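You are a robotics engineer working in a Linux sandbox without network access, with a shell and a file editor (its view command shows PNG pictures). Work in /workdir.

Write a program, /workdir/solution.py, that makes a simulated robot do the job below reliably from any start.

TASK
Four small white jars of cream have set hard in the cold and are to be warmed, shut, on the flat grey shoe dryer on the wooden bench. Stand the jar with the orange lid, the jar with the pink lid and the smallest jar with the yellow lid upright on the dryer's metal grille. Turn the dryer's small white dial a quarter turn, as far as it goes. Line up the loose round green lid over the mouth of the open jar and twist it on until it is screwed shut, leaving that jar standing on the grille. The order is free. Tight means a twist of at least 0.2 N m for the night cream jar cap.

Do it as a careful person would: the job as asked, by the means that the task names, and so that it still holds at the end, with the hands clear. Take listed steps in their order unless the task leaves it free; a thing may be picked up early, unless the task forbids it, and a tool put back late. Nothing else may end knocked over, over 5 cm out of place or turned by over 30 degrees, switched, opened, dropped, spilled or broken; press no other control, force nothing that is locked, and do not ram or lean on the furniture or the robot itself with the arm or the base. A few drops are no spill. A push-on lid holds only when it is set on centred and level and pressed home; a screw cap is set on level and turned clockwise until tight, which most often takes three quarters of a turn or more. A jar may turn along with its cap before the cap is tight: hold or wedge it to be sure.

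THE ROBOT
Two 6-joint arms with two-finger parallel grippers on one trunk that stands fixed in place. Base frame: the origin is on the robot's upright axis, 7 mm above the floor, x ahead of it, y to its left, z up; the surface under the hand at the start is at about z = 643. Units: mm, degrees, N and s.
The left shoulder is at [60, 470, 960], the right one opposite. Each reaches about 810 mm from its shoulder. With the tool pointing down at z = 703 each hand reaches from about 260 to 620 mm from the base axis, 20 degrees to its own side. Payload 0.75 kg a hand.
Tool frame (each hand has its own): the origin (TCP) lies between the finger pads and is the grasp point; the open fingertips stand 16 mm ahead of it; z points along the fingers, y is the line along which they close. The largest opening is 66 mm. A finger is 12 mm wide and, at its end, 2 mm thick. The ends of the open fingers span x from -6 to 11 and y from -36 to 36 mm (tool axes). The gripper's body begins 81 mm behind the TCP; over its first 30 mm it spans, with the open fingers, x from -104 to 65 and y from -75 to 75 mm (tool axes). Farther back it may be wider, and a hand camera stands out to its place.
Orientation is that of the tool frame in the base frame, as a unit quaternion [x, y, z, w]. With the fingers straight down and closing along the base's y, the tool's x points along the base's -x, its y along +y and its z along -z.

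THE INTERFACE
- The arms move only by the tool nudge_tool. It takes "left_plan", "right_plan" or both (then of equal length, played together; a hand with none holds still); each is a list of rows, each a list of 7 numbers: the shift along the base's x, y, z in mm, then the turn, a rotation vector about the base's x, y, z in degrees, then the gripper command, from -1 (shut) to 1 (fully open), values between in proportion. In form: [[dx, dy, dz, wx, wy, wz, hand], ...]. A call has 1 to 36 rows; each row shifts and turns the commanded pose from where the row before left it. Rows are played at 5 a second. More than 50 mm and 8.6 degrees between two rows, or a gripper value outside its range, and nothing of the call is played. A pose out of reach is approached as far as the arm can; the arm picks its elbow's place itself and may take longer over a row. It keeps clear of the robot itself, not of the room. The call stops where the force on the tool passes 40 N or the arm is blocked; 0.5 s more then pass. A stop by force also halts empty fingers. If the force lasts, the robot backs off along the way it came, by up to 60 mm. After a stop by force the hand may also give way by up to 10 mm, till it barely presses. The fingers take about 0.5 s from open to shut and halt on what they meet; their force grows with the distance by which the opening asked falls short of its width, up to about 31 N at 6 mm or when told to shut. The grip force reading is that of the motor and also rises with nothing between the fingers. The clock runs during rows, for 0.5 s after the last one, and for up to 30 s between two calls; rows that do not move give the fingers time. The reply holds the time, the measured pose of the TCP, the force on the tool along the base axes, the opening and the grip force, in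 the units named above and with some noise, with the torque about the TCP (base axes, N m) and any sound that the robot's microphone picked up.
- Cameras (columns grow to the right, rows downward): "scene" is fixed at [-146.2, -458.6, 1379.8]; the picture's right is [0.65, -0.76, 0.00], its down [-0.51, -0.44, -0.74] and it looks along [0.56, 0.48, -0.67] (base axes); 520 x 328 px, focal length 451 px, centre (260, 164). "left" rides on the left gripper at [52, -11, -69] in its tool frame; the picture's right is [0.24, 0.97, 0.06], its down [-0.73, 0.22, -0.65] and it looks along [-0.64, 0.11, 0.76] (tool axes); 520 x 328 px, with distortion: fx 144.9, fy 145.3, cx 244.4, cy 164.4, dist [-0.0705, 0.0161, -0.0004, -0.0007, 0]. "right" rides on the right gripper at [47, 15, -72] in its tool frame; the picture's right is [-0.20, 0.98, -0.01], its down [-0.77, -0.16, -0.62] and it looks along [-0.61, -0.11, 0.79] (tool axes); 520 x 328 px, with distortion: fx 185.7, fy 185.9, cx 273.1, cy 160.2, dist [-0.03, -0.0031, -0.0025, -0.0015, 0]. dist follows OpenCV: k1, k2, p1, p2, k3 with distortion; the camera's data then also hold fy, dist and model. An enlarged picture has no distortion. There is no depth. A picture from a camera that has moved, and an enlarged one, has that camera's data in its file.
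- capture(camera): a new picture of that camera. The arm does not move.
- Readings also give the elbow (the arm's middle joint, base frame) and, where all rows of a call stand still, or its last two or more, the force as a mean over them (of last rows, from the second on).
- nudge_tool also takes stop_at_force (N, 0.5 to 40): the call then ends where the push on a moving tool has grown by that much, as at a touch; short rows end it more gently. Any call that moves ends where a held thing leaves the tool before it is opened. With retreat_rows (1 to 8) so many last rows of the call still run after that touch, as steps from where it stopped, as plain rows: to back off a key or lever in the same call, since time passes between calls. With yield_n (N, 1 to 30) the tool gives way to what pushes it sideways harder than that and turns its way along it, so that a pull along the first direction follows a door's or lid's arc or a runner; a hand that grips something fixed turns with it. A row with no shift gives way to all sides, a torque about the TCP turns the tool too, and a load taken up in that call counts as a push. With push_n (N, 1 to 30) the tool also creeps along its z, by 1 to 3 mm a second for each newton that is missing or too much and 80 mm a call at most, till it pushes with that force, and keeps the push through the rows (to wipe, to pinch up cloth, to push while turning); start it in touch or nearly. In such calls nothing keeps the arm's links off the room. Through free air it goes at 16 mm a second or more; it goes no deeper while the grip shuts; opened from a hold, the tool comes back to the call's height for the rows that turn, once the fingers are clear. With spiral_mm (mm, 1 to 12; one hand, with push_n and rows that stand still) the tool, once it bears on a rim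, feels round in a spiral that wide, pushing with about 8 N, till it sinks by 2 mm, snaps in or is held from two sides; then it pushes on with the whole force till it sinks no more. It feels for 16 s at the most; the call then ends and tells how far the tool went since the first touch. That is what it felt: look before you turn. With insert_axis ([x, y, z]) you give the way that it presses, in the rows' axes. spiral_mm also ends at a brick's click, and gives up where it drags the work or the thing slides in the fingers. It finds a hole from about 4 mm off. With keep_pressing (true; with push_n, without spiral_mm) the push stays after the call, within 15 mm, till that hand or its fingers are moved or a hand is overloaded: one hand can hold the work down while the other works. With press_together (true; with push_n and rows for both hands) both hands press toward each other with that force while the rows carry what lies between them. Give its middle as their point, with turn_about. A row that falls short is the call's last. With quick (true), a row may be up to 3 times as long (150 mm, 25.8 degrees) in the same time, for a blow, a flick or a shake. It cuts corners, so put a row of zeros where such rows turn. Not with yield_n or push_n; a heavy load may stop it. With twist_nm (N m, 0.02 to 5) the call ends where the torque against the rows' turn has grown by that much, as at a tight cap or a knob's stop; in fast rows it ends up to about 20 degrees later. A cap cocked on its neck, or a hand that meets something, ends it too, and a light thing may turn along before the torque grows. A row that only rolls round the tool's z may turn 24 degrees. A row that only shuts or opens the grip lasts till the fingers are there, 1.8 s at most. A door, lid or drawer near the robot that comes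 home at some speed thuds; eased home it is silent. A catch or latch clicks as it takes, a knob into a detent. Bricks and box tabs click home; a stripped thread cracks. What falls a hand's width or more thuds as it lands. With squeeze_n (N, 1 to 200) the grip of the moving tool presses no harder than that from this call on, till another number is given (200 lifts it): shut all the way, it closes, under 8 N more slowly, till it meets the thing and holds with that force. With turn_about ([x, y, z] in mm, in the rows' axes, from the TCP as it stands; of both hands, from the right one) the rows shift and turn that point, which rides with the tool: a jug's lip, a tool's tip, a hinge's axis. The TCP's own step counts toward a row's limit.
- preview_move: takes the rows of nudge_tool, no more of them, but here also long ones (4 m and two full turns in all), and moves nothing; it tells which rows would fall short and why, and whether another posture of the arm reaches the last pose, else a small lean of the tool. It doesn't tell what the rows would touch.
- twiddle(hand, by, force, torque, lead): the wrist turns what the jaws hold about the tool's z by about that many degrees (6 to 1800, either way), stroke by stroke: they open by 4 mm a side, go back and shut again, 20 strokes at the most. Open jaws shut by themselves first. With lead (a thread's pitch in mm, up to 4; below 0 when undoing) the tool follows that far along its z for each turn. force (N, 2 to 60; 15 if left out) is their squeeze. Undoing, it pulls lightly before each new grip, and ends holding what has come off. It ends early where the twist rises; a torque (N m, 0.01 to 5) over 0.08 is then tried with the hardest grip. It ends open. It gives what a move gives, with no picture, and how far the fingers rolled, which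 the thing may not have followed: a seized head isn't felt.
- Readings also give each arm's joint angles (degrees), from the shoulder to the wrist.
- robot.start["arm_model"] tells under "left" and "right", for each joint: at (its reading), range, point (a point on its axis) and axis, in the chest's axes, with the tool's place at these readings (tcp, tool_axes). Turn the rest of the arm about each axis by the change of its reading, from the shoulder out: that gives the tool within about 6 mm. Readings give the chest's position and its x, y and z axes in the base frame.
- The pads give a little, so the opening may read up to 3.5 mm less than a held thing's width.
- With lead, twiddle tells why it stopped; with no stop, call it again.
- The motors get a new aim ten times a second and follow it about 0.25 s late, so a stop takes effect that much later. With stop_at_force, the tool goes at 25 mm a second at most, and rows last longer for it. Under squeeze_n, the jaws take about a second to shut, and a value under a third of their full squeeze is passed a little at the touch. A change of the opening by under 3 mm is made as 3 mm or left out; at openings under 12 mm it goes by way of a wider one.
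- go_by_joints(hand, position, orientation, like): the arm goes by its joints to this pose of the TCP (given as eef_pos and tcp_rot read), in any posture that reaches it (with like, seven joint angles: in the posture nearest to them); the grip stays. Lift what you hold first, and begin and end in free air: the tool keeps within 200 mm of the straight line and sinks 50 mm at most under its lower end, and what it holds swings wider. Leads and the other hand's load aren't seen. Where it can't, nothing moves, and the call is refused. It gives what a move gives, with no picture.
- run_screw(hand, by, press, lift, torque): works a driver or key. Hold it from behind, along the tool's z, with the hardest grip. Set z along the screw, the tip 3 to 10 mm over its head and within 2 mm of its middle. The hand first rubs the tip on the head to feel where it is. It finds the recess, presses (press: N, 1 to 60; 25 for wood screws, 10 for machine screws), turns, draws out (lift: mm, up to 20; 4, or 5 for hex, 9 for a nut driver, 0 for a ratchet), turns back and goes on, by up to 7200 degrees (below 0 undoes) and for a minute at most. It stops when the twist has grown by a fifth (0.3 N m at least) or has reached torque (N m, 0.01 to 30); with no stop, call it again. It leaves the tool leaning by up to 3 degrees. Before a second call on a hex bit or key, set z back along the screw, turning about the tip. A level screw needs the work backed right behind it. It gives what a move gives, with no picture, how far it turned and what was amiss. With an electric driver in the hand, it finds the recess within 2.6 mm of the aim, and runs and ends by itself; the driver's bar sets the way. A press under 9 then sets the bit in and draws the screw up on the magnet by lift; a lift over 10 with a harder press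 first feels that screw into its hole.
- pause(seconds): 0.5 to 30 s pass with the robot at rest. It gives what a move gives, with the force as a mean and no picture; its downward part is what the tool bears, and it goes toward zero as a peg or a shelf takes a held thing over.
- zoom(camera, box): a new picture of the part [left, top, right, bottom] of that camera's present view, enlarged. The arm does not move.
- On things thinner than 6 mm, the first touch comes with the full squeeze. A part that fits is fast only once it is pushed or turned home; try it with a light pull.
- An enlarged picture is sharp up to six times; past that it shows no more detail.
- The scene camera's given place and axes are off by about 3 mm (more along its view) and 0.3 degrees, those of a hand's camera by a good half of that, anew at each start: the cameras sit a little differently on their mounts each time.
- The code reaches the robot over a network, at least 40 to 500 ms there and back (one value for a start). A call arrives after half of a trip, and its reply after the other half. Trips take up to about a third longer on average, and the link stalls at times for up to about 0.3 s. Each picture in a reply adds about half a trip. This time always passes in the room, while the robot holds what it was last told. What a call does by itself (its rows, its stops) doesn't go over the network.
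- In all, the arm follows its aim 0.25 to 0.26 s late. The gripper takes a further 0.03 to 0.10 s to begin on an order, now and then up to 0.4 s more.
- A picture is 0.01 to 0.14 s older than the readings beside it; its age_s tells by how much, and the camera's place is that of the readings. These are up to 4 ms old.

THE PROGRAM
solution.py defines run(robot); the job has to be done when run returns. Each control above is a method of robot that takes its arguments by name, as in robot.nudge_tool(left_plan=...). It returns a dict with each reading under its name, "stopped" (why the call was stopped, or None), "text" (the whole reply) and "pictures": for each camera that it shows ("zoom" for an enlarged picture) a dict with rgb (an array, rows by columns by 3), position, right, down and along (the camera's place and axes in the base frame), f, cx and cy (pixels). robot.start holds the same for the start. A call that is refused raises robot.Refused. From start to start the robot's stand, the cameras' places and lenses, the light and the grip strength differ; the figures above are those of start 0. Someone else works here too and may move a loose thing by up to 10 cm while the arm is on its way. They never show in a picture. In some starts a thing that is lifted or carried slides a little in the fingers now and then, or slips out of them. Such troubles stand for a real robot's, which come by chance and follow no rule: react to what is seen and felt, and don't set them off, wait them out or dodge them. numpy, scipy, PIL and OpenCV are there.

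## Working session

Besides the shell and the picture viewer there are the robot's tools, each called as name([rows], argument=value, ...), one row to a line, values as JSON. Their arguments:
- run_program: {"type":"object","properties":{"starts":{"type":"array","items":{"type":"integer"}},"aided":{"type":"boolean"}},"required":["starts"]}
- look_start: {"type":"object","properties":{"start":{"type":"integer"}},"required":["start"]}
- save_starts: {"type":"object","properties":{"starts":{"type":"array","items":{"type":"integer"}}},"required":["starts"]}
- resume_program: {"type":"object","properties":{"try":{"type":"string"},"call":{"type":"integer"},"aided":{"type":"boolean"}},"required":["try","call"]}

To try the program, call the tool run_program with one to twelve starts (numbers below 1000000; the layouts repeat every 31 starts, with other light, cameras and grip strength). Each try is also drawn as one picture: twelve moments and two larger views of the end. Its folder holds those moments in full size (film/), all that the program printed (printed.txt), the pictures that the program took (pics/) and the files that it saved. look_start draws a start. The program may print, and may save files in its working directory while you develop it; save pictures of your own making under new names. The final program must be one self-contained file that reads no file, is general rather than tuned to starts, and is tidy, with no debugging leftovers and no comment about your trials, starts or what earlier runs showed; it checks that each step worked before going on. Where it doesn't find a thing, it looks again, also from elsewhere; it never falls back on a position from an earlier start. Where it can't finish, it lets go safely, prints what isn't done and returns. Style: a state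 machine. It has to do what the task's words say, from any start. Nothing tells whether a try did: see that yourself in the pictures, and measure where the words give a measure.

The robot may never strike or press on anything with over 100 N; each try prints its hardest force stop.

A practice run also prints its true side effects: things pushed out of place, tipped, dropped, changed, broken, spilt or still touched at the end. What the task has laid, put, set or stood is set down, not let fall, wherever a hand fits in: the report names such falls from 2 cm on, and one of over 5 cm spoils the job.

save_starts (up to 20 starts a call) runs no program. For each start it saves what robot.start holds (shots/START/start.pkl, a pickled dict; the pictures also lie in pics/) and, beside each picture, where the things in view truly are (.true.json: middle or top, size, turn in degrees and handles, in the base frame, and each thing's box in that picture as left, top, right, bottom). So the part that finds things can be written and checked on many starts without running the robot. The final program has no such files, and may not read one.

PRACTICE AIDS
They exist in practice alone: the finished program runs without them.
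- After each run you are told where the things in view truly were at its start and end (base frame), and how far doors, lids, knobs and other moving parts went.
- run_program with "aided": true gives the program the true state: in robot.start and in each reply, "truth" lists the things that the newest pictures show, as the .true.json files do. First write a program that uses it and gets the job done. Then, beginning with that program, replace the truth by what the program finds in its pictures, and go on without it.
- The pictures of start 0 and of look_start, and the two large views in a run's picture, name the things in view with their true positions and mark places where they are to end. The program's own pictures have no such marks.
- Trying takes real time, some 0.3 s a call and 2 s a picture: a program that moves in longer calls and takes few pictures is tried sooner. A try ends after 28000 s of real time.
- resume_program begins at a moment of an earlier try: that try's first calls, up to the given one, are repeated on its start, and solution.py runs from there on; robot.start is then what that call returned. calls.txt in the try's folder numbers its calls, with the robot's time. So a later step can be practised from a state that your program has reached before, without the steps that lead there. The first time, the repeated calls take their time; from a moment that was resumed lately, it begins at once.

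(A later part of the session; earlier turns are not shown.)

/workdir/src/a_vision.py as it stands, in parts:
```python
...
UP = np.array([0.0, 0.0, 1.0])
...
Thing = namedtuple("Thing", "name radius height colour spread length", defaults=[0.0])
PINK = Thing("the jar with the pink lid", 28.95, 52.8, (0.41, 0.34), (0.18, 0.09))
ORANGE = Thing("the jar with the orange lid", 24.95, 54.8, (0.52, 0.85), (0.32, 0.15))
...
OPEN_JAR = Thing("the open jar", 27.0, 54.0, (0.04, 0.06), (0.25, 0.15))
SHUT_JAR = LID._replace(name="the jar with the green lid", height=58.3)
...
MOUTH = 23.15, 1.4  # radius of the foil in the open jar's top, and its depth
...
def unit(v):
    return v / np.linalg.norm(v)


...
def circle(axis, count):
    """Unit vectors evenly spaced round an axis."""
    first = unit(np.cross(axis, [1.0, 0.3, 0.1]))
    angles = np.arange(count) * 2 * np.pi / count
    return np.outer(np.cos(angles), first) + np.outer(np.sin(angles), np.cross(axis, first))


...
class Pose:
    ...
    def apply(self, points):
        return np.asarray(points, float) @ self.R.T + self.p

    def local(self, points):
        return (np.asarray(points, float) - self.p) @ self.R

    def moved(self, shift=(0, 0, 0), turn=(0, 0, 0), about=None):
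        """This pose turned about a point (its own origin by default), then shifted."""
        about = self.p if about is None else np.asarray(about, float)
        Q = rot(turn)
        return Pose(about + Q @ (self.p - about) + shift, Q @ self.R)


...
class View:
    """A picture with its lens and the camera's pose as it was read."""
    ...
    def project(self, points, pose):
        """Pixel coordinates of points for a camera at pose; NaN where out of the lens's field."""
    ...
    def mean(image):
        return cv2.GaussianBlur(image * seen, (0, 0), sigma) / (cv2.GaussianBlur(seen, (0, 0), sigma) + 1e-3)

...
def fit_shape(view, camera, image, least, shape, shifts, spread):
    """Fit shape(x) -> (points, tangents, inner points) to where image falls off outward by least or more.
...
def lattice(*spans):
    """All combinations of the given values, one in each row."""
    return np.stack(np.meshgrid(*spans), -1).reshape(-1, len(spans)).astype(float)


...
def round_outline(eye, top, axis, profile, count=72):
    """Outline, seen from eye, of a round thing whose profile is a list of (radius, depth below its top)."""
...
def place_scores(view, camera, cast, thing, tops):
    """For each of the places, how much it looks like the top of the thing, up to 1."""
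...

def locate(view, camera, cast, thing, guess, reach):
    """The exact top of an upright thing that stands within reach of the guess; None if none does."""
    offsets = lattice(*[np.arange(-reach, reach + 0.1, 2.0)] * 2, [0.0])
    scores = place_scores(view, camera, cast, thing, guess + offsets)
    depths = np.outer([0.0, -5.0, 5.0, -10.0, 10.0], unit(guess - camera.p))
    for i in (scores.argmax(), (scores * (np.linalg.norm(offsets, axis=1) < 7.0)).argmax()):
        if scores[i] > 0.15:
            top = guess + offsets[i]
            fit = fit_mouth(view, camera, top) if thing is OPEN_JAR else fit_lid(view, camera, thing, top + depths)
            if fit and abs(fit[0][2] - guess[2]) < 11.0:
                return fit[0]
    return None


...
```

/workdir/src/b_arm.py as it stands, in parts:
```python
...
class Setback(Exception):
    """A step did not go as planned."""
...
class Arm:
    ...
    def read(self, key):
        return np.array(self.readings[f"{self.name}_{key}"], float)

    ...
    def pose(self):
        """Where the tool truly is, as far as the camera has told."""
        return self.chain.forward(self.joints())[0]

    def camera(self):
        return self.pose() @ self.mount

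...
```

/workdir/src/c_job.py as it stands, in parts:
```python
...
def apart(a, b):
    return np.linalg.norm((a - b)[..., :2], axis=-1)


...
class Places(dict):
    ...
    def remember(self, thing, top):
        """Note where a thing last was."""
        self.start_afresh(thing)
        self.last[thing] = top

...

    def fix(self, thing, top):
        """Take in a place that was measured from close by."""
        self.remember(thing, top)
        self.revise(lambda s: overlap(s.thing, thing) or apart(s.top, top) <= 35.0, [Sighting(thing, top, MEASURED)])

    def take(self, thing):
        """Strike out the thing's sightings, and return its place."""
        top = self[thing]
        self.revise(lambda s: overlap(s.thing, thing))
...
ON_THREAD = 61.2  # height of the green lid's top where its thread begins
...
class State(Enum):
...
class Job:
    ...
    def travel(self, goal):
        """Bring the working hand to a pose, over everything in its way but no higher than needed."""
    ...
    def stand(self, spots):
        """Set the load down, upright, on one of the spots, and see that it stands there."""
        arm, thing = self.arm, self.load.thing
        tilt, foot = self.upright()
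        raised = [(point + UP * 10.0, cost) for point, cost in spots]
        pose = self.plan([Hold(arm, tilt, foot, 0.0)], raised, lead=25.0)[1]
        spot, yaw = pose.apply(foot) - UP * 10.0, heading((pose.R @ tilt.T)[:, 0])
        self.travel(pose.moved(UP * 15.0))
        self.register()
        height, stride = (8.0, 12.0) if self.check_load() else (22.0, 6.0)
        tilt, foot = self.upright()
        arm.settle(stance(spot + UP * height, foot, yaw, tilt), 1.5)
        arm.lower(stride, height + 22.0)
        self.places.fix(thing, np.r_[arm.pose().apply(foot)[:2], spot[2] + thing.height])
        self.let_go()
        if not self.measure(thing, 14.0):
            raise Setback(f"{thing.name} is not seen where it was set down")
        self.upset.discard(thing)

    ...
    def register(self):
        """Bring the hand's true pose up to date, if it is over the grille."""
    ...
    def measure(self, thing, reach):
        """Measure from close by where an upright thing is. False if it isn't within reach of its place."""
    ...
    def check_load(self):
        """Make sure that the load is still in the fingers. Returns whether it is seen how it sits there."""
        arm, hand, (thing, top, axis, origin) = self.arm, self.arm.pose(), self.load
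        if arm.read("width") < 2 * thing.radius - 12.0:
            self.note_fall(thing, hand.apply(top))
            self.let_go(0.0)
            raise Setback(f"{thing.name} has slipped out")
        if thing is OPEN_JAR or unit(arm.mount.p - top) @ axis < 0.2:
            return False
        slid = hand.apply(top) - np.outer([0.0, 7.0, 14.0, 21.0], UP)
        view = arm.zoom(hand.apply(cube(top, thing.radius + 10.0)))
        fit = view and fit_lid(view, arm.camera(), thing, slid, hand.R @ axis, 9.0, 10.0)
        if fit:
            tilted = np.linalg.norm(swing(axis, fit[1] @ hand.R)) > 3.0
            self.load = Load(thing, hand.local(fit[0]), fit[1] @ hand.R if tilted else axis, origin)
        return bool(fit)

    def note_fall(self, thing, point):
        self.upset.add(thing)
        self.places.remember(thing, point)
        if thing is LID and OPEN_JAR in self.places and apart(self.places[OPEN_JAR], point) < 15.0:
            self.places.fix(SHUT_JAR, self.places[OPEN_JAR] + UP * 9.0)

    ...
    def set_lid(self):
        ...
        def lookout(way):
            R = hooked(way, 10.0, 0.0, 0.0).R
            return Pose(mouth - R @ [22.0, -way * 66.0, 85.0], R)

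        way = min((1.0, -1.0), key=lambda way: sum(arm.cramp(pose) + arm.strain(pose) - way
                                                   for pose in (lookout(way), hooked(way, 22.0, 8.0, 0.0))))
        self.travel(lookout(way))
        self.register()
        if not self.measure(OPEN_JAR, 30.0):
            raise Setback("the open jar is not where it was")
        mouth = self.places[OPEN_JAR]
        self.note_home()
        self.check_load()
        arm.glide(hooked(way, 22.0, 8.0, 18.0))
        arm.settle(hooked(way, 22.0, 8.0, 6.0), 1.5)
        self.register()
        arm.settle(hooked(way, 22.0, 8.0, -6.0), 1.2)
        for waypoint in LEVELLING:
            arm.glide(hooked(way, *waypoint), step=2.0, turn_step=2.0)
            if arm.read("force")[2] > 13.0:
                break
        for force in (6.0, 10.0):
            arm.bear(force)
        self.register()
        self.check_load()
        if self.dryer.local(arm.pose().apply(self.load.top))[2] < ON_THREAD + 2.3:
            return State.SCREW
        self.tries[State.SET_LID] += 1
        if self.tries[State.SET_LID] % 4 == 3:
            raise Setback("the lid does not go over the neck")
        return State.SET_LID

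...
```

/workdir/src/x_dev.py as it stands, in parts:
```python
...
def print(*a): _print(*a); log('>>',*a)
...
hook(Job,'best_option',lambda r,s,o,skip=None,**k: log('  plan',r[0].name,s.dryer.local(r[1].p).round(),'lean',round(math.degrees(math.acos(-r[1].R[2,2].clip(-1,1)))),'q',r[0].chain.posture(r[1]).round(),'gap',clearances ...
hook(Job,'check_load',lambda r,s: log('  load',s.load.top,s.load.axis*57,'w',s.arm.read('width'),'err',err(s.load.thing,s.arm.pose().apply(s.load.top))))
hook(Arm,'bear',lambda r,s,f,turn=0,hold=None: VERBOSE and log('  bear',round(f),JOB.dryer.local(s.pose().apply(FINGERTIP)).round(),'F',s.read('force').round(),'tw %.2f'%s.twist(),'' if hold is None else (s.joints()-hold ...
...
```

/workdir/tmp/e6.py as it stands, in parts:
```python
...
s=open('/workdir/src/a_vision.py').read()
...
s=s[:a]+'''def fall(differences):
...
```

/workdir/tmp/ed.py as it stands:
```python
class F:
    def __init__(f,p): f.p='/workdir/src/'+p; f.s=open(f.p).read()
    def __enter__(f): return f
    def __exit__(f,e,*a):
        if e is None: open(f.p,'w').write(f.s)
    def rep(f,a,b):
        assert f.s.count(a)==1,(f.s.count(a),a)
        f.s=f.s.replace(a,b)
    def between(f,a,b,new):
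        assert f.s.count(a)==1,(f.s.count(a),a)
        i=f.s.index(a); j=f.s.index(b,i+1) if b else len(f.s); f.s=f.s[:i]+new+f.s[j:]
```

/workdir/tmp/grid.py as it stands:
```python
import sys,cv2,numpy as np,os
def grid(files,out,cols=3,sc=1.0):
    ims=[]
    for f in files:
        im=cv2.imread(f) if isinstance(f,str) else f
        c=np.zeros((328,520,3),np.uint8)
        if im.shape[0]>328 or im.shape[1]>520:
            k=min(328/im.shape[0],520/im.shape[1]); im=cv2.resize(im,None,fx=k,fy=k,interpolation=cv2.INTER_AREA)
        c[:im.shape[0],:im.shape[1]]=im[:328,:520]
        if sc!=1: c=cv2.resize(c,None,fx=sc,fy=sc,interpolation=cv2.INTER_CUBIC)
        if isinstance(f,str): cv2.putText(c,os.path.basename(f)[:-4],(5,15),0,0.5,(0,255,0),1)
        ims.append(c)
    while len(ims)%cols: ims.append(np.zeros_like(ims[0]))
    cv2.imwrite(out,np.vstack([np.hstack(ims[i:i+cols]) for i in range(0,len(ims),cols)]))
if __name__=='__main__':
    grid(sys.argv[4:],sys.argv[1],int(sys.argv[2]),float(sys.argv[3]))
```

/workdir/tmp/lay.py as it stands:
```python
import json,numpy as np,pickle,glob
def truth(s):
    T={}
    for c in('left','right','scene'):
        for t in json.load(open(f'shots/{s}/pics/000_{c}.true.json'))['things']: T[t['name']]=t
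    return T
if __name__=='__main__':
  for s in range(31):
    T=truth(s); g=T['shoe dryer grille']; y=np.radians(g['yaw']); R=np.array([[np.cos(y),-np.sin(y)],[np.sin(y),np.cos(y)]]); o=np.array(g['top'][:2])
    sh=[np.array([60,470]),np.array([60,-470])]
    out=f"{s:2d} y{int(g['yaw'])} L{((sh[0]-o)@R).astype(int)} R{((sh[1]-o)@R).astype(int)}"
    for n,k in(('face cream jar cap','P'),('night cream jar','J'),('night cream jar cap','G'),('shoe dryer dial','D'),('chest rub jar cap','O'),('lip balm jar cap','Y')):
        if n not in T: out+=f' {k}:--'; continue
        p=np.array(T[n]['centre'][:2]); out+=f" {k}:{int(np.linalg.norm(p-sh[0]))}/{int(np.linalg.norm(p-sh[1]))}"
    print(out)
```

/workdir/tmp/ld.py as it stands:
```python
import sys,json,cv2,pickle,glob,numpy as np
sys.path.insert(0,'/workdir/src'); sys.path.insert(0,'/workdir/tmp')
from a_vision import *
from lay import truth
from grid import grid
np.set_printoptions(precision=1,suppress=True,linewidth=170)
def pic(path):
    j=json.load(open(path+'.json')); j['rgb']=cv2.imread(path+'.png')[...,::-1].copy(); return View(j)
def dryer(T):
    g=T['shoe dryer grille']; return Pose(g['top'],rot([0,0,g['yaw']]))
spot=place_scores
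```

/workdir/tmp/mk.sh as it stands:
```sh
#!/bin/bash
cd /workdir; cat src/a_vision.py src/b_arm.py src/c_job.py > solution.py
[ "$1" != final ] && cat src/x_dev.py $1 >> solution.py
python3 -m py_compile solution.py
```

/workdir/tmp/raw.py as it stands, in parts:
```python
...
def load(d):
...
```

```bash
cd /workdir; ls runs | wc -l; grep -l "slipped out" runs/*/printed.txt | while read f; do echo "$(dirname $f | cut -c6-): $(grep 'slipped out' $f | sed 's/has slipped out//; s/the jar with the//' | tr '\n' '|')"; done; ls -d runs/0[3-4]*_start* | wc -l; python3 - <<'E'
import sys; sys.path.insert(0,'tmp')
from ld import *
ims=[]
for r,idx in (('041_start124',None),('041_start125',None)):
    es=[e for e in pickle.load(open(f'runs/{r}/data.pkl','rb')) if e['tag']=='spot']
    for e in es[2:6]:
        ims.append(cv2.resize(np.ascontiguousarray(e['pic']['rgb'][...,::-1]),(390,246),interpolation=cv2.INTER_AREA))
cv2.imwrite('tmp/g.png',np.vstack([np.hstack(ims[i:i+4]) for i in (0,4)]))
E
```

```text
113
017_start2: RECOVER: the green lid |
035_start13: RECOVER:  pink lid |
035_start25: RECOVER:  pink lid |
035_start30: RECOVER:  orange lid |
036_start30: RECOVER:  orange lid |RECOVER:  orange lid |
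038_start113: RECOVER:  orange lid |RECOVER:  orange lid |
039_start125: RECOVER: the open jar |
039_start126: RECOVER: the green lid |RECOVER:  yellow lid |RECOVER:  pink lid |
039_start128: RECOVER:  orange lid |
039_start129: RECOVER: the open jar |
041_start128: RECOVER: the green lid |
59
```

View /workdir/tmp/g.png

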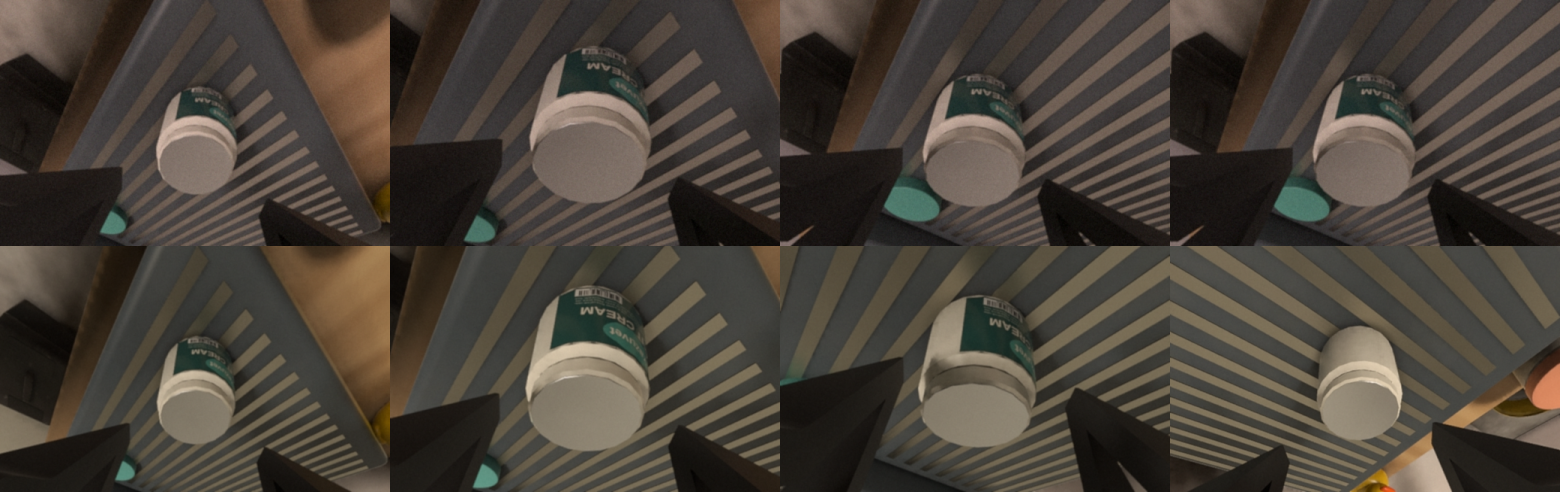

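```bash
cd /workdir; cat > tmp/t17.py <<'E'
from ld import *
import os
if not os.path.exists('tmp/mouth.pkl'):
    es=[]
    for d in sorted(glob.glob('runs/0[34]*')):
        try: D=pickle.load(open(d+'/data.pkl','rb'))
        except Exception: continue
        es+=[dict(e,run=d[5:]) for e in D if e['tag']=='spot' and 'night cream jar' in e['truth']]
    pickle.dump(es,open('tmp/mouth.pkl','wb'))
es=pickle.load(open('tmp/mouth.pkl','rb'))
def fm(view,camera,top,least=0.05):
    span = np.arange(-5.0, 5.1)
    x, found = fit_shape(view, camera, view.log, least, lambda x: round_outline(camera.p, top + x, UP, [MOUTH]),
                         lattice(span, span, [-2.0, 0.0, 2.0]), [5.0, 5.0, 0.7])
    return top+x,found.mean()
def fm2(view,camera,top,least=0.05):
    span = np.arange(-8.0, 8.1)
    x, found = fit_shape(view, camera, view.log, least, lambda x: round_outline(camera.p, top + x, UP, [MOUTH]),
                         lattice(span, span, [-2.0, 0.0, 2.0]), [8.0, 8.0, 0.7])
    return top+x,found.mean()
R=[]
for k,e in enumerate(es):
    v=View(e['pic']); T=e['truth']; tt=dryer(T).local(np.array(T['night cream jar']['centre'])+UP*27)
    tops=tt+[0.7,0.9,0]+lattice(*[np.arange(-14,14.1,2.0)]*2,[0.0]); s=place_scores(v,v.pose,e['more'][0],OPEN_JAR,tops); b=tops[s.argmax()]
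    p,f=fm(v,v.pose,b); p2,f2=fm2(v,v.pose,b)
    ang=np.degrees(np.arccos(unit(v.pose.p-tt)[2]))
    R.append([s.max(),f,f2])
    if np.abs(p-tt).max()>2 or f<0.7 or s.max()<0.5 or np.abs(p-p2).max()>0.5: print(k,e['run'],'ang %d score %.2f'%(ang,s.max()),(b-tt).round(),p-tt,'%.2f'%f,p2-tt,'%.2f'%f2)
print(len(R),np.percentile(R,[0,5,50],axis=0).round(2).tolist())
E
python3 tmp/t17.py
```

```text
1 034_start18 ang 37 score 0.88 [-1.  1.  0.] [0.5 0.6 0.4] 0.62 [0.6 0.6 0.4] 0.62
2 034_start21 ang 33 score 0.59 [-1. 15.  0.] [-0.5 19.3  0.2] 0.79 [-0.5 19.3  0.2] 0.79
3 034_start22 ang 38 score 0.83 [-1.  5.  0.] [-3.1  3.8  0. ] 0.75 [-3.1  3.8  0. ] 0.75
5 034_start47 ang 39 score 0.84 [ 1. -3.  0.] [ 1.1 -2.5 -0.4] 0.69 [ 1.1 -2.5 -0.4] 0.69
9 035_start21 ang 34 score 0.90 [-1. -1.  0.] [ 0.5 -0.   0.7] 0.64 [ 0.5 -0.   0.7] 0.64
10 035_start24 ang 29 score 0.88 [-5.  9.  0.] [-4.   9.4  0.2] 0.81 [-4.   9.4  0.2] 0.81
15 035_start24 ang 38 score 0.89 [-9.  1.  0.] [-10.7   0.5   0.2] 0.71 [-10.7   0.5   0.2] 0.71
20 035_start26 ang 36 score 0.82 [1. 1. 0.] [0.3 0.  0.8] 0.68 [0.3 0.  0.8] 0.68
26 035_start29 ang 38 score 0.77 [-1.  3.  0.] [0.3 1.2 0.3] 0.54 [0.3 1.2 0.3] 0.54
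36 037_start102 ang 40 score 0.87 [ 5. -1.  0.] [ 1.9 -0.5  0.4] 0.60 [ 1.8 -0.5  0.3] 0.60
46 037_start106 ang 37 score 0.51 [-1. -3.  0.] [-1.5 -2.3  0.3] 0.88 [-1.5 -2.3  0.3] 0.88
48 037_start108 ang 37 score 0.88 [1. 1. 0.] [2.2 0.3 0.5] 0.60 [2.2 0.3 0.5] 0.60
51 037_start111 ang 37 score 0.89 [ 1. -1.  0.] [ 2.1 -0.2 -0.1] 0.62 [ 2.1 -0.2 -0. ] 0.62
52 038_start112 ang 37 score 0.83 [ 1. -1.  0.] [0.5 0.  0.6] 0.60 [0.5 0.  0.6] 0.60
53 038_start113 ang 36 score 0.85 [1. 1. 0.] [0.3 0.7 0.1] 0.60 [0.3 0.7 0.1] 0.60
55 038_start115 ang 35 score 0.88 [1. 3. 0.] [0.9 1.  0.2] 0.64 [0.9 1.  0.2] 0.64
57 038_start117 ang 30 score 0.86 [-3.  9.  0.] [-4.5  8.9 -0.1] 0.76 [-4.5  8.9 -0.1] 0.76
58 038_start117 ang 25 score 0.83 [-3.  9.  0.] [-4.4  9.8  0.1] 0.75 [-4.4  9.8  0.1] 0.75
59 038_start117 ang 31 score 0.75 [-3. 11.  0.] [-4.5  9.3 -0.2] 0.78 [-4.5  9.3 -0.2] 0.78
60 038_start117 ang 31 score 0.77 [-7.  5.  0.] [-6.6  6.  -0.4] 0.76 [-6.6  6.  -0.5] 0.76
61 038_start117 ang 34 score 0.84 [-7. -1.  0.] [-5.9  0.5  0.2] 0.67 [-5.9  0.5  0.2] 0.67
67 038_start119 ang 37 score 0.82 [1. 1. 0.] [0.3 0.2 0.3] 0.68 [0.3 0.2 0.3] 0.68
69 038_start121 ang 37 score 0.53 [ 1. 15.  0.] [-0.3 20.3  0.2] 0.72 [-0.4 20.3  0.2] 0.72
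74 038_start123 ang 36 score 0.81 [ 1. -1.  0.] [0.2 0.4 0.8] 0.68 [0.2 0.4 0.8] 0.68
79 039_start124 ang 42 score 0.85 [1. 1. 0.] [-0.1  0.2  0.8] 0.68 [-0.1  0.2  0.8] 0.68
80 039_start124 ang 35 score 0.83 [3. 1. 0.] [ 0.  -0.1  0.5] 0.62 [ 0.  -0.1  0.5] 0.62
81 039_start124 ang 58 score 0.00 [-13. -13.   0.] [-13.3 -13.1   0. ] 0.00 [-13.3 -13.1   0. ] 0.00
82 039_start124 ang 66 score 0.00 [-13. -13.   0.] [-13.3 -13.1   0. ] 0.00 [-13.3 -13.1   0. ] 0.00
83 039_start124 ang 65 score 0.00 [-13. -13.   0.] [-13.3 -13.1   0. ] 0.00 [-13.3 -13.1   0. ] 0.00
84 039_start124 ang 63 score 0.00 [-13. -13.   0.] [-13.3 -13.1   0. ] 0.00 [-13.3 -13.1   0. ] 0.00
85 039_start124 ang 71 score 0.00 [-13. -13.   0.] [-13.3 -13.1   0. ] 0.00 [-13.3 -13.1   0. ] 0.00
86 039_start124 ang 63 score 0.00 [-13. -13.   0.] [-13.3 -13.1   0. ] 0.00 [-13.3 -13.1   0. ] 0.00
87 039_start124 ang 56 score 0.00 [-13. -13.   0.] [-13.3 -13.1   0. ] 0.00 [-13.3 -13.1   0. ] 0.00
88 039_start124 ang 62 score 0.00 [-13. -13.   0.] [-13.3 -13.1   0. ] 0.00 [-13.3 -13.1   0. ] 0.00
89 039_start124 ang 67 score 0.00 [-13. -13.   0.] [-13.3 -13.1   0. ] 0.00 [-13.3 -13.1   0. ] 0.00
90 039_start124 ang 66 score 0.00 [-13. -13.   0.] [-13.3 -13.1   0. ] 0.00 [-13.3 -13.1   0. ] 0.00
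91 039_start124 ang 82 score 0.00 [-13. -13.   0.] [-13.3 -13.1   0. ] 0.00 [-13.3 -13.1   0. ] 0.00
92 039_start124 ang 70 score 0.00 [-13. -13.   0.] [-13.3 -13.1   0. ] 0.00 [-13.3 -13.1   0. ] 0.00
107 039_start125 ang 36 score 0.89 [ 3. -1.  0.] [ 0.8 -0.4  0.5] 0.68 [ 0.8 -0.4  0.5] 0.68
108 039_start125 ang 64 score 0.00 [-13. -13.   0.] [-13.3 -13.1   0. ] 0.00 [-13.3 -13.1   0. ] 0.00
109 039_start125 ang 71 score 0.00 [-13. -13.   0.] [-13.3 -13.1   0. ] 0.00 [-13.3 -13.1   0. ] 0.00
110 039_start125 ang 70 score 0.00 [-13. -13.   0.] [-13.3 -13.1   0. ] 0.00 [-13.3 -13.1   0. ] 0.00
111 039_start125 ang 71 score 0.00 [-13. -13.   0.] [-13.3 -13.1   0. ] 0.00 [-13.3 -13.1   0. ] 0.00
112 039_start125 ang 69 score 0.00 [-13. -13.   0.] [-13.3 -13.1   0. ] 0.00 [-13.3 -13.1   0. ] 0.00
113 039_start125 ang 70 score 0.00 [-13. -13.   0.] [-13.3 -13.1   0. ] 0.00 [-13.3 -13.1   0. ] 0.00
114 039_start125 ang 71 score 0.00 [-13. -13.   0.] [-13.3 -13.1   0. ] 0.00 [-13.3 -13.1   0. ] 0.00
115 039_start125 ang 71 score 0.00 [-13. -13.   0.] [-13.3 -13.1   0. ] 0.00 [-13.3 -13.1   0. ] 0.00
116 039_start126 ang 37 score 0.86 [ 3. -1.  0.] [ 2.1 -0.3 -0.5] 0.61 [ 2.1 -0.3 -0.5] 0.61
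117 039_start126 ang 64 score 0.00 [-13. -13.   0.] [-13.3 -13.1   0. ] 0.00 [-13.3 -13.1   0. ] 0.00
118 039_start126 ang 72 score 0.00 [-13. -13.   0.] [-13.3 -13.1   0. ] 0.00 [-13.3 -13.1   0. ] 0.00
119 039_start126 ang 57 score 0.00 [-13. -13.   0.] [-13.3 -13.1   0. ] 0.00 [-13.3 -13.1   0. ] 0.00
120 039_start126 ang 66 score 0.00 [-13. -13.   0.] [-13.3 -13.1   0. ] 0.00 [-13.3 -13.1   0. ] 0.00
121 039_start126 ang 60 score 0.00 [-13. -13.   0.] [-13.3 -13.1   0. ] 0.00 [-13.3 -13.1   0. ] 0.00
122 039_start126 ang 62 score 0.00 [-13. -13.   0.] [-13.3 -13.1   0. ] 0.00 [-13.3 -13.1   0. ] 0.00
123 039_start126 ang 51 score 0.00 [-13. -13.   0.] [-13.3 -13.1   0. ] 0.00 [-13.3 -13.1   0. ] 0.00
124 039_start126 ang 58 score 0.00 [-13. -13.   0.] [-13.3 -13.1   0. ] 0.00 [-13.3 -13.1   0. ] 0.00
125 039_start126 ang 65 score 0.00 [-13. -13.   0.] [-13.3 -13.1   0. ] 0.00 [-13.3 -13.1   0. ] 0.00
126 039_start126 ang 20 score 0.00 [-13. -13.   0.] [-13.3 -13.1   0. ] 0.00 [-13.3 -13.1   0. ] 0.00
127 039_start126 ang 66 score 0.00 [-13. -13.   0.] [-13.3 -13.1   0. ] 0.00 [-13.3 -13.1   0. ] 0.00
131 039_start127 ang 81 score 0.00 [-13. -13.   0.] [-13.3 -13.1   0. ] 0.00 [-13.3 -13.1   0. ] 0.00
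132 039_start127 ang 68 score 0.00 [-13. -13.   0.] [-13.3 -13.1   0. ] 0.00 [-13.3 -13.1   0. ] 0.00
133 039_start127 ang 58 score 0.00 [-13. -13.   0.] [-13.3 -13.1   0. ] 0.00 [-13.3 -13.1   0. ] 0.00
134 039_start127 ang 63 score 0.00 [-13. -13.   0.] [-13.3 -13.1   0. ] 0.00 [-13.3 -13.1   0. ] 0.00
135 039_start127 ang 62 score 0.00 [-13. -13.   0.] [-13.3 -13.1   0. ] 0.00 [-13.3 -13.1   0. ] 0.00
136 039_start127 ang 63 score 0.00 [-13. -13.   0.] [-13.3 -13.1   0. ] 0.00 [-13.3 -13.1   0. ] 0.00
137 039_start127 ang 81 score 0.00 [-13. -13.   0.] [-13.3 -13.1   0. ] 0.00 [-13.3 -13.1   0. ] 0.00
138 039_start127 ang 66 score 0.00 [-13. -13.   0.] [-13.3 -13.1   0. ] 0.00 [-13.3 -13.1   0. ] 0.00
139 039_start127 ang 65 score 0.00 [-13. -13.   0.] [-13.3 -13.1   0. ] 0.00 [-13.3 -13.1   0. ] 0.00
140 039_start127 ang 68 score 0.00 [-13. -13.   0.] [-13.3 -13.1   0. ] 0.00 [-13.3 -13.1   0. ] 0.00
141 039_start128 ang 36 score 0.02 [-13.  15.   0.] [-14.4  12.7   0.1] 0.18 [-15.1  12.2   0.1] 0.18
142 039_start128 ang 33 score 0.00 [-13. -13.   0.] [-13.3 -13.1   0. ] 0.00 [-13.3 -13.1   0. ] 0.00
146 039_start128 ang 58 score 0.00 [-13. -13.   0.] [-13.3 -13.1   0. ] 0.00 [-13.3 -13.1   0. ] 0.00
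147 039_start128 ang 62 score 0.00 [-13. -13.   0.] [-13.3 -13.1   0. ] 0.00 [-13.3 -13.1   0. ] 0.00
148 039_start128 ang 63 score 0.00 [-13. -13.   0.] [-16.4 -12.4  -0.1] 0.01 [-13.9 -13.   -0. ] 0.01
149 039_start128 ang 76 score 0.00 [-13. -13.   0.] [-13.3 -13.1   0. ] 0.00 [-13.3 -13.1   0. ] 0.00
150 039_start128 ang 83 score 0.00 [-13. -13.   0.] [-13.3 -13.1   0. ] 0.00 [-13.3 -13.1   0. ] 0.00
151 039_start128 ang 72 score 0.00 [-13. -13.   0.] [-13.3 -13.1   0. ] 0.00 [-13.3 -13.1   0. ] 0.00
152 039_start128 ang 67 score 0.00 [-13. -13.   0.] [-13.3 -13.1   0. ] 0.00 [-13.3 -13.1   0. ] 0.00
153 039_start128 ang 66 score 0.00 [-13. -13.   0.] [-13.3 -13.1   0. ] 0.00 [-13.3 -13.1   0. ] 0.00
154 039_start128 ang 29 score 0.00 [15. 15.  0.] [13.  18.2 -0.1] 0.25 [13.  18.2 -0.2] 0.25
155 039_start129 ang 51 score 0.00 [-13. -13.   0.] [ -6.1 -11.2  -0.2] 0.10 [ -2.  -11.2  -0.1] 0.12
157 039_start129 ang 19 score 0.81 [-1.  1.  0.] [-0.5 -0.1  0.5] 0.62 [-0.5 -0.1  0.5] 0.62
161 039_start129 ang 19 score 0.80 [-1. -1.  0.] [ 0.2 -0.9  0.7] 0.69 [ 0.2 -0.9  0.7] 0.69
164 039_start129 ang 26 score 0.67 [3. 1. 0.] [ 0.2 -1.3  1. ] 0.61 [ 0.2 -1.3  1. ] 0.61
166 039_start129 ang 36 score 0.70 [-1. -1.  0.] [ 0.1 -0.5  0.1] 0.35 [ 0.1 -0.5  0.1] 0.35
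167 039_start129 ang 36 score 0.67 [-1. -1.  0.] [-2.2 -2.  -0.1] 0.60 [-1.4 -2.3  0.3] 0.54
168 039_start129 ang 66 score 0.00 [-13. -13.   0.] [-13.3 -13.1   0. ] 0.00 [-13.3 -13.1   0. ] 0.00
171 039_start129 ang 36 score 0.69 [-1. -1.  0.] [-1.2 -0.3  0.1] 0.43 [-1.2 -0.3  0.1] 0.43
172 039_start129 ang 55 score 0.00 [-13. -13.   0.] [-13.3 -13.1   0. ] 0.00 [-13.3 -13.1   0. ] 0.00
173 039_start129 ang 70 score 0.00 [-13. -13.   0.] [-13.3 -13.1   0. ] 0.00 [-13.3 -13.1   0. ] 0.00
177 041_start124 ang 45 score 0.82 [-1.  1.  0.] [0.  0.3 0.4] 0.68 [0.  0.3 0.4] 0.68
178 041_start124 ang 47 score 0.81 [-1.  1.  0.] [-0.6 -1.8  0.3] 0.36 [-0.6 -1.8  0.3] 0.36
179 041_start124 ang 47 score 0.81 [-1.  1.  0.] [-0.6 -1.8  0.3] 0.36 [-0.6 -1.8  0.3] 0.36
180 041_start124 ang 35 score 0.86 [3. 1. 0.] [ 0.9 -0.   0.8] 0.65 [ 0.8 -0.   0.8] 0.65
184 041_start125 ang 49 score 0.87 [1. 1. 0.] [ 0.6 -0.7  0.5] 0.68 [ 0.6 -0.7  0.5] 0.68
186 041_start125 ang 43 score 0.87 [ 3. -1.  0.] [ 0.5 -0.7  0.5] 0.69 [ 0.5 -0.7  0.5] 0.69
187 041_start125 ang 48 score 0.85 [-1. -1.  0.] [ 0.5 -0.7  0.5] 0.69 [ 0.5 -0.7  0.5] 0.69
189 041_start125 ang 36 score 0.84 [3. 1. 0.] [ 1.8 -0.2  0.8] 0.69 [ 1.8 -0.2  0.8] 0.69
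190 041_start126 ang 7 score 0.00 [-13. -13.   0.] [-20.8  -8.    0.1] 0.07 [-20.9  -8.    0. ] 0.10
194 041_start126 ang 38 score 0.83 [1. 1. 0.] [-0.2 -0.7  0.1] 0.69 [-0.2 -0.7  0.1] 0.69
196 041_start128 ang 46 score 0.82 [ 1. -1.  0.] [0.6 0.3 0.3] 0.69 [0.6 0.3 0.3] 0.69
197 041_start128 ang 36 score 0.84 [-1. -1.  0.] [-0.   0.4  0.4] 0.69 [0.  0.4 0.4] 0.69
200 [[0.0, 0.0, 0.0], [0.0, 0.0, 0.0], [0.8, 0.72, 0.72]]
```

```bash
cd /workdir; cat > tmp/t18.py <<'E'
from ld import *
es=pickle.load(open('tmp/mouth.pkl','rb'))
ims=[]
for k in (178,166,167,26,184,200-4):
    e=es[k]; v=View(e['pic']); T=e['truth']; tt=dryer(T).local(np.array(T['night cream jar']['centre'])+UP*27)
    tops=tt+[0.7,0.9,0]+lattice(*[np.arange(-14,14.1,2.0)]*2,[0.0]); s=place_scores(v,v.pose,e['more'][0],OPEN_JAR,tops); top=tops[s.argmax()]
    span = np.arange(-5.0, 5.1); camera=v.pose
    x, found = fit_shape(v, camera, v.log, 0.05, lambda x: round_outline(camera.p, top + x, UP, [MOUTH]),lattice(span, span, [-2.0, 0.0, 2.0]), [5.0, 5.0, 0.7])
    px=v.project(round_outline(camera.p, top + x, UP, [MOUTH])[0],camera); c=px.mean(0); r=np.abs(px-c).max()*1.6; sc=220/r
    M=np.array([[sc,0,220-sc*(c[0]-.5)],[0,sc,220-sc*(c[1]-.5)]]); im=cv2.warpAffine(np.ascontiguousarray(v.rgb[...,::-1]),M,(440,440),flags=cv2.INTER_CUBIC)
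    im=(im*(230/np.percentile(im,99))).clip(0,255).astype(np.uint8)
    for p,f in zip(px,found): cv2.circle(im,tuple(int(t) for t in (p-c)*sc+220),1,(0,255,0) if f else (0,0,255),-1)
    ims.append(im)
cv2.imwrite('tmp/g.png',np.vstack([np.hstack(ims[i:i+3]) for i in (0,3)]))
E
python3 tmp/t18.py
```

```text
(no output)
```

View /workdir/tmp/g.png

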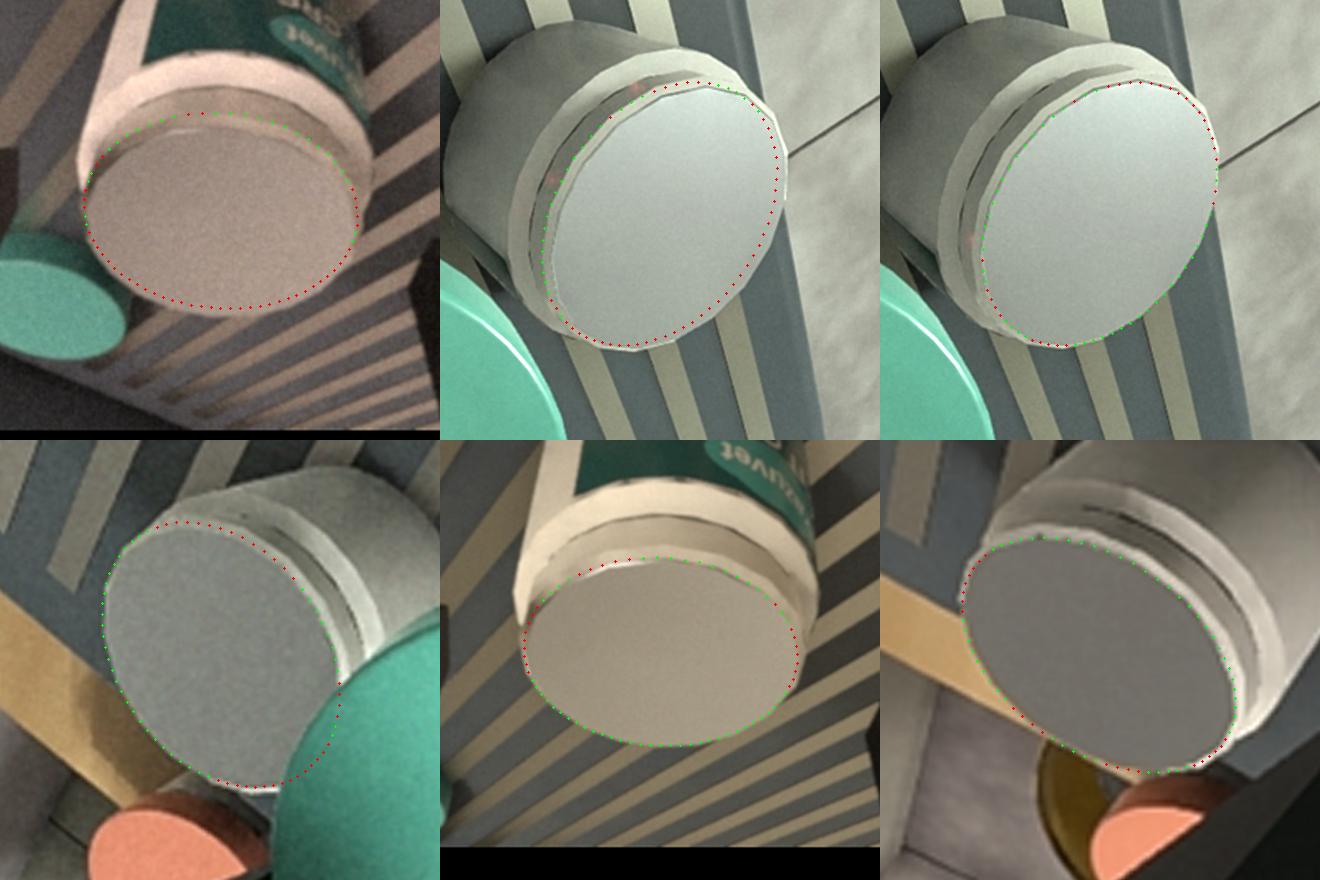

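```bash
cd /workdir; cat > tmp/t17.py <<'E'
from ld import *
es=pickle.load(open('tmp/mouth.pkl','rb'))
def fm(view,camera,top):
    span, away = np.arange(-5.0, 5.1), unit((top - camera.p) * [1, 1, 0])
    def fit(shifts): return fit_shape(view, camera, view.log, 0.05, lambda x: round_outline(camera.p, top + x, UP, [MOUTH]), shifts, [5,5,.7])
    first=fit(lattice(span, span, [-2.0, 0.0, 2.0]))
    return [first]+[fit(first[0][None]+w*away) for w in (-3.0,3.0)]
R=[]
for k,e in enumerate(es):
    v=View(e['pic']); T=e['truth']; tt=dryer(T).local(np.array(T['night cream jar']['centre'])+UP*27)
    tops=tt+[0.7,0.9,0]+lattice(*[np.arange(-24,24.1,2.0)]*2,[0.0]); s=place_scores(v,v.pose,e['more'][0],OPEN_JAR,tops); b=tops[s.argmax()]
    if s.max()<0.1: continue
    fs=fm(v,v.pose,b); f=[x[1].mean() for x in fs]
    R.append([s.max(),f[0],max(f)])
    if max(f)>f[0]+0.05 or max(f)<0.55 or s.max()<.6: print(k,e['run'],'%.2f'%s.max(),*[(b+x-tt).round(1).tolist()+[round(float(g.mean()),2)] for x,g in fs])
print(len(R),np.percentile(R,[0,5,50],axis=0).round(2).tolist())
E
python3 tmp/t17.py; grep -A8 "BRING_NEAR" runs/038_start121/log.txt | head -12 | cut -c1-150; head -3 runs/038_start121/log.txt
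```

```text
1 034_start18 0.88 [0.5, 0.6, 0.4, 0.62] [0.9, 0.8, 0.6, 0.62] [0.3, -0.3, 0.5, 0.74]
8 035_start13 0.52 [1.7, -1.7, 0.3, 0.88] [1.7, -1.7, 0.3, 0.88] [1.6, -1.7, 0.3, 0.88]
9 035_start21 0.90 [0.5, -0.0, 0.7, 0.64] [0.5, -0.0, 0.7, 0.64] [-0.3, -0.7, 0.2, 0.81]
13 035_start24 0.59 [-0.4, 0.1, -0.3, 0.82] [-0.4, 0.1, -0.3, 0.82] [-0.4, 0.1, -0.3, 0.82]
14 035_start24 0.58 [0.4, -0.3, -0.3, 0.72] [0.4, -0.4, -0.4, 0.72] [0.4, -0.3, -0.3, 0.72]
45 037_start105 0.82 [-1.2, 1.3, -0.2, 0.74] [-1.4, 1.2, -0.4, 0.81] [-1.5, 1.1, -0.5, 0.79]
46 037_start106 0.51 [-1.5, -2.3, 0.3, 0.88] [-1.5, -2.3, 0.3, 0.88] [-1.5, -2.3, 0.3, 0.88]
47 037_start107 0.89 [-0.1, 0.7, -0.1, 0.72] [-0.1, 0.7, -0.1, 0.72] [-0.3, 0.6, -0.3, 0.79]
48 037_start108 0.88 [2.2, 0.3, 0.5, 0.6] [1.8, 0.5, 0.2, 0.68] [1.3, 0.6, -0.1, 0.67]
51 037_start111 0.89 [2.1, -0.2, -0.1, 0.62] [2.5, -0.1, 0.2, 0.62] [1.7, -1.0, -0.1, 0.78]
52 038_start112 0.83 [0.5, 0.0, 0.6, 0.6] [0.4, 0.0, 0.6, 0.61] [-0.6, -0.1, -0.1, 0.76]
61 038_start117 0.84 [-5.9, 0.5, 0.2, 0.67] [-5.9, 0.5, 0.2, 0.67] [-6.6, 0.0, -0.2, 0.83]
67 038_start119 0.82 [0.3, 0.2, 0.3, 0.68] [0.5, 0.2, 0.4, 0.65] [-0.1, 0.0, 0.1, 0.82]
166 039_start129 0.70 [0.1, -0.5, 0.1, 0.35] [0.1, -0.5, 0.1, 0.33] [-2.0, -1.7, -0.0, 0.78]
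167 039_start129 0.67 [-2.2, -2.0, -0.1, 0.6] [-1.5, -0.2, 0.1, 0.42] [-2.2, -1.8, 0.0, 0.74]
171 039_start129 0.69 [-1.2, -0.3, 0.1, 0.43] [-0.7, -0.2, 0.2, 0.4] [-2.0, -1.8, -0.1, 0.79]
178 041_start124 0.81 [-0.6, -1.8, 0.3, 0.36] [-4.2, -3.8, -0.3, 0.39] [1.4, -0.1, 0.4, 0.68]
179 041_start124 0.81 [-0.6, -1.8, 0.3, 0.36] [-4.2, -3.8, -0.3, 0.39] [1.4, -0.1, 0.4, 0.68]
182 041_start125 0.59 [0.2, -0.1, 0.1, 0.81] [0.2, -0.1, 0.1, 0.81] [0.2, -0.1, 0.1, 0.81]
189 041_start125 0.84 [1.8, -0.2, 0.8, 0.69] [1.9, -0.2, 0.9, 0.69] [0.6, -0.6, -0.0, 0.79]
193 041_start126 0.55 [-0.2, -1.0, 0.1, 0.82] [-0.2, -1.0, 0.1, 0.82] [-0.2, -1.0, 0.1, 0.82]
197 041_start128 0.84 [-0.0, 0.4, 0.4, 0.69] [0.2, 0.4, 0.6, 0.69] [-0.4, 0.0, 0.0, 0.76]
198 041_start128 0.85 [-0.2, 0.2, -0.3, 0.78] [-0.2, 0.2, -0.3, 0.78] [-0.7, 0.1, -0.7, 0.89]
199 041_start129 0.55 [-0.8, -0.8, 0.2, 0.86] [-0.8, -0.8, 0.2, 0.86] [-0.8, -0.8, 0.2, 0.86]
143 [[0.51, 0.35, 0.58], [0.62, 0.6, 0.64], [0.83, 0.76, 0.78]]
== BRING_NEAR call 13 t 13.8 cpu 1
  plan right [ 29. -50. 110.] lean 0 q [49. 41. 79. -0. 60. -0.] gap 67.0
  agree -0.34 [-12.6   2.6  -2.9]
  agree -0.15 [ 7.4  4.2 -2.9]
  correct [ 7.4  4.2 -2.9] [0.3 2.2 1.1]
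== TAKE_LID call 21 t 22.7 cpu 2
  plan right [ 99. -94.  26.] lean 0 q [ 47.  38. 105.  -3.  35. -17.] gap 10.0
  correct [ 0.4 -0.3 -1.7] [-0.2 -0.1 -0.1]
  measure green [ 90.2 -76.   12. ] err [-0.4 18.5 -0.2]
== SURVEY call 0 t 0 cpu 0
  noted orange[ 321. -117.]e13 yellow[309.  -9.]e13 pink[-195. -117.]e2 green[102. -96.]e11 open[-75. -96.]e4
== BRING_NEAR call 13 t 13.8 cpu 1
```

```bash
cd /workdir/tmp; cat > e1.py <<'E'
from ed import F
with F('a_vision.py') as f:
    f.between("    span = np.arange(-5.0, 5.1)\n    x, found = fit_shape(view, camera, view.log","def locate(","""
    def fit(shifts):
        return fit_shape(view, camera, view.log, 0.05, lambda x: round_outline(camera.p, top + x, UP, [MOUTH]),
                         shifts, [5.0, 5.0, 0.7])

    first = fit(lattice(*[np.arange(-5.0, 5.1)] * 2, [-2.0, 0.0, 2.0]))
    farther = fit(first[0][None] + 3.0 * unit((top - camera.p) * [1, 1, 0]))  # the neck's near rim can mislead
    x, found = max(first, farther, key=lambda result: result[1].mean())
    return (top + x, UP) if found.mean() > 0.45 else None


""")
    f.rep("        if scores[i] > 0.15:\n","        if scores[i] > (0.3 if thing is OPEN_JAR else 0.15):\n")
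with F('c_job.py') as f:
    f.rep('''    def fix(self, thing, top):
        """Take in a place that was measured from close by."""
        self.remember(thing, top)
''','''    def fix(self, thing, top):
        """Take in a place that was measured from close by."""
        self.remember(thing, top)
        self.assume(thing, top)

    def assume(self, thing, top):
        """Go by this place until it is looked at from close by."""
''')
    f.rep("self.places.fix(SHUT_JAR, self.places[OPEN_JAR] + UP * 9.0)","self.places.assume(SHUT_JAR, self.places[OPEN_JAR] + UP * 9.0)")
    f.rep('''        self.travel(pose.moved(UP * 15.0))
        self.register()
        height, stride = (8.0, 12.0) if self.check_load() else (22.0, 6.0)
''','''        self.travel(pose.moved(UP * (25.0 if thing is OPEN_JAR else 15.0)))
        self.register()
        height, stride = (8.0, 12.0) if self.check_load() else (35.0, 6.0)
''')
    f.rep('''        if not self.measure(OPEN_JAR, 30.0):
            raise Setback("the open jar is not where it was")
        mouth = self.places[OPEN_JAR]
''','''        if not self.measure(OPEN_JAR, 30.0) or apart(self.places[OPEN_JAR], mouth) > 25.0:
            raise Setback("the open jar is not where it was")
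        mouth = self.places[OPEN_JAR]
''')
    f.rep('''        if self.dryer.local(arm.pose().apply(self.load.top))[2] < ON_THREAD + 2.3:
            return State.SCREW
''','''        if OPEN_JAR.height < self.dryer.local(arm.pose().apply(self.load.top))[2] < ON_THREAD + 2.3:
            return State.SCREW
''')
with F('x_dev.py') as f:
    f.rep("'w',s.arm.read('width'),'err'","'w',s.arm.read('width'),'z %.1f'%s.dryer.local(s.arm.pose().apply(s.load.top))[2],'err'")
E
python3 e1.py; cd ..; bash tmp/mk.sh
```

```text
(no output)
```

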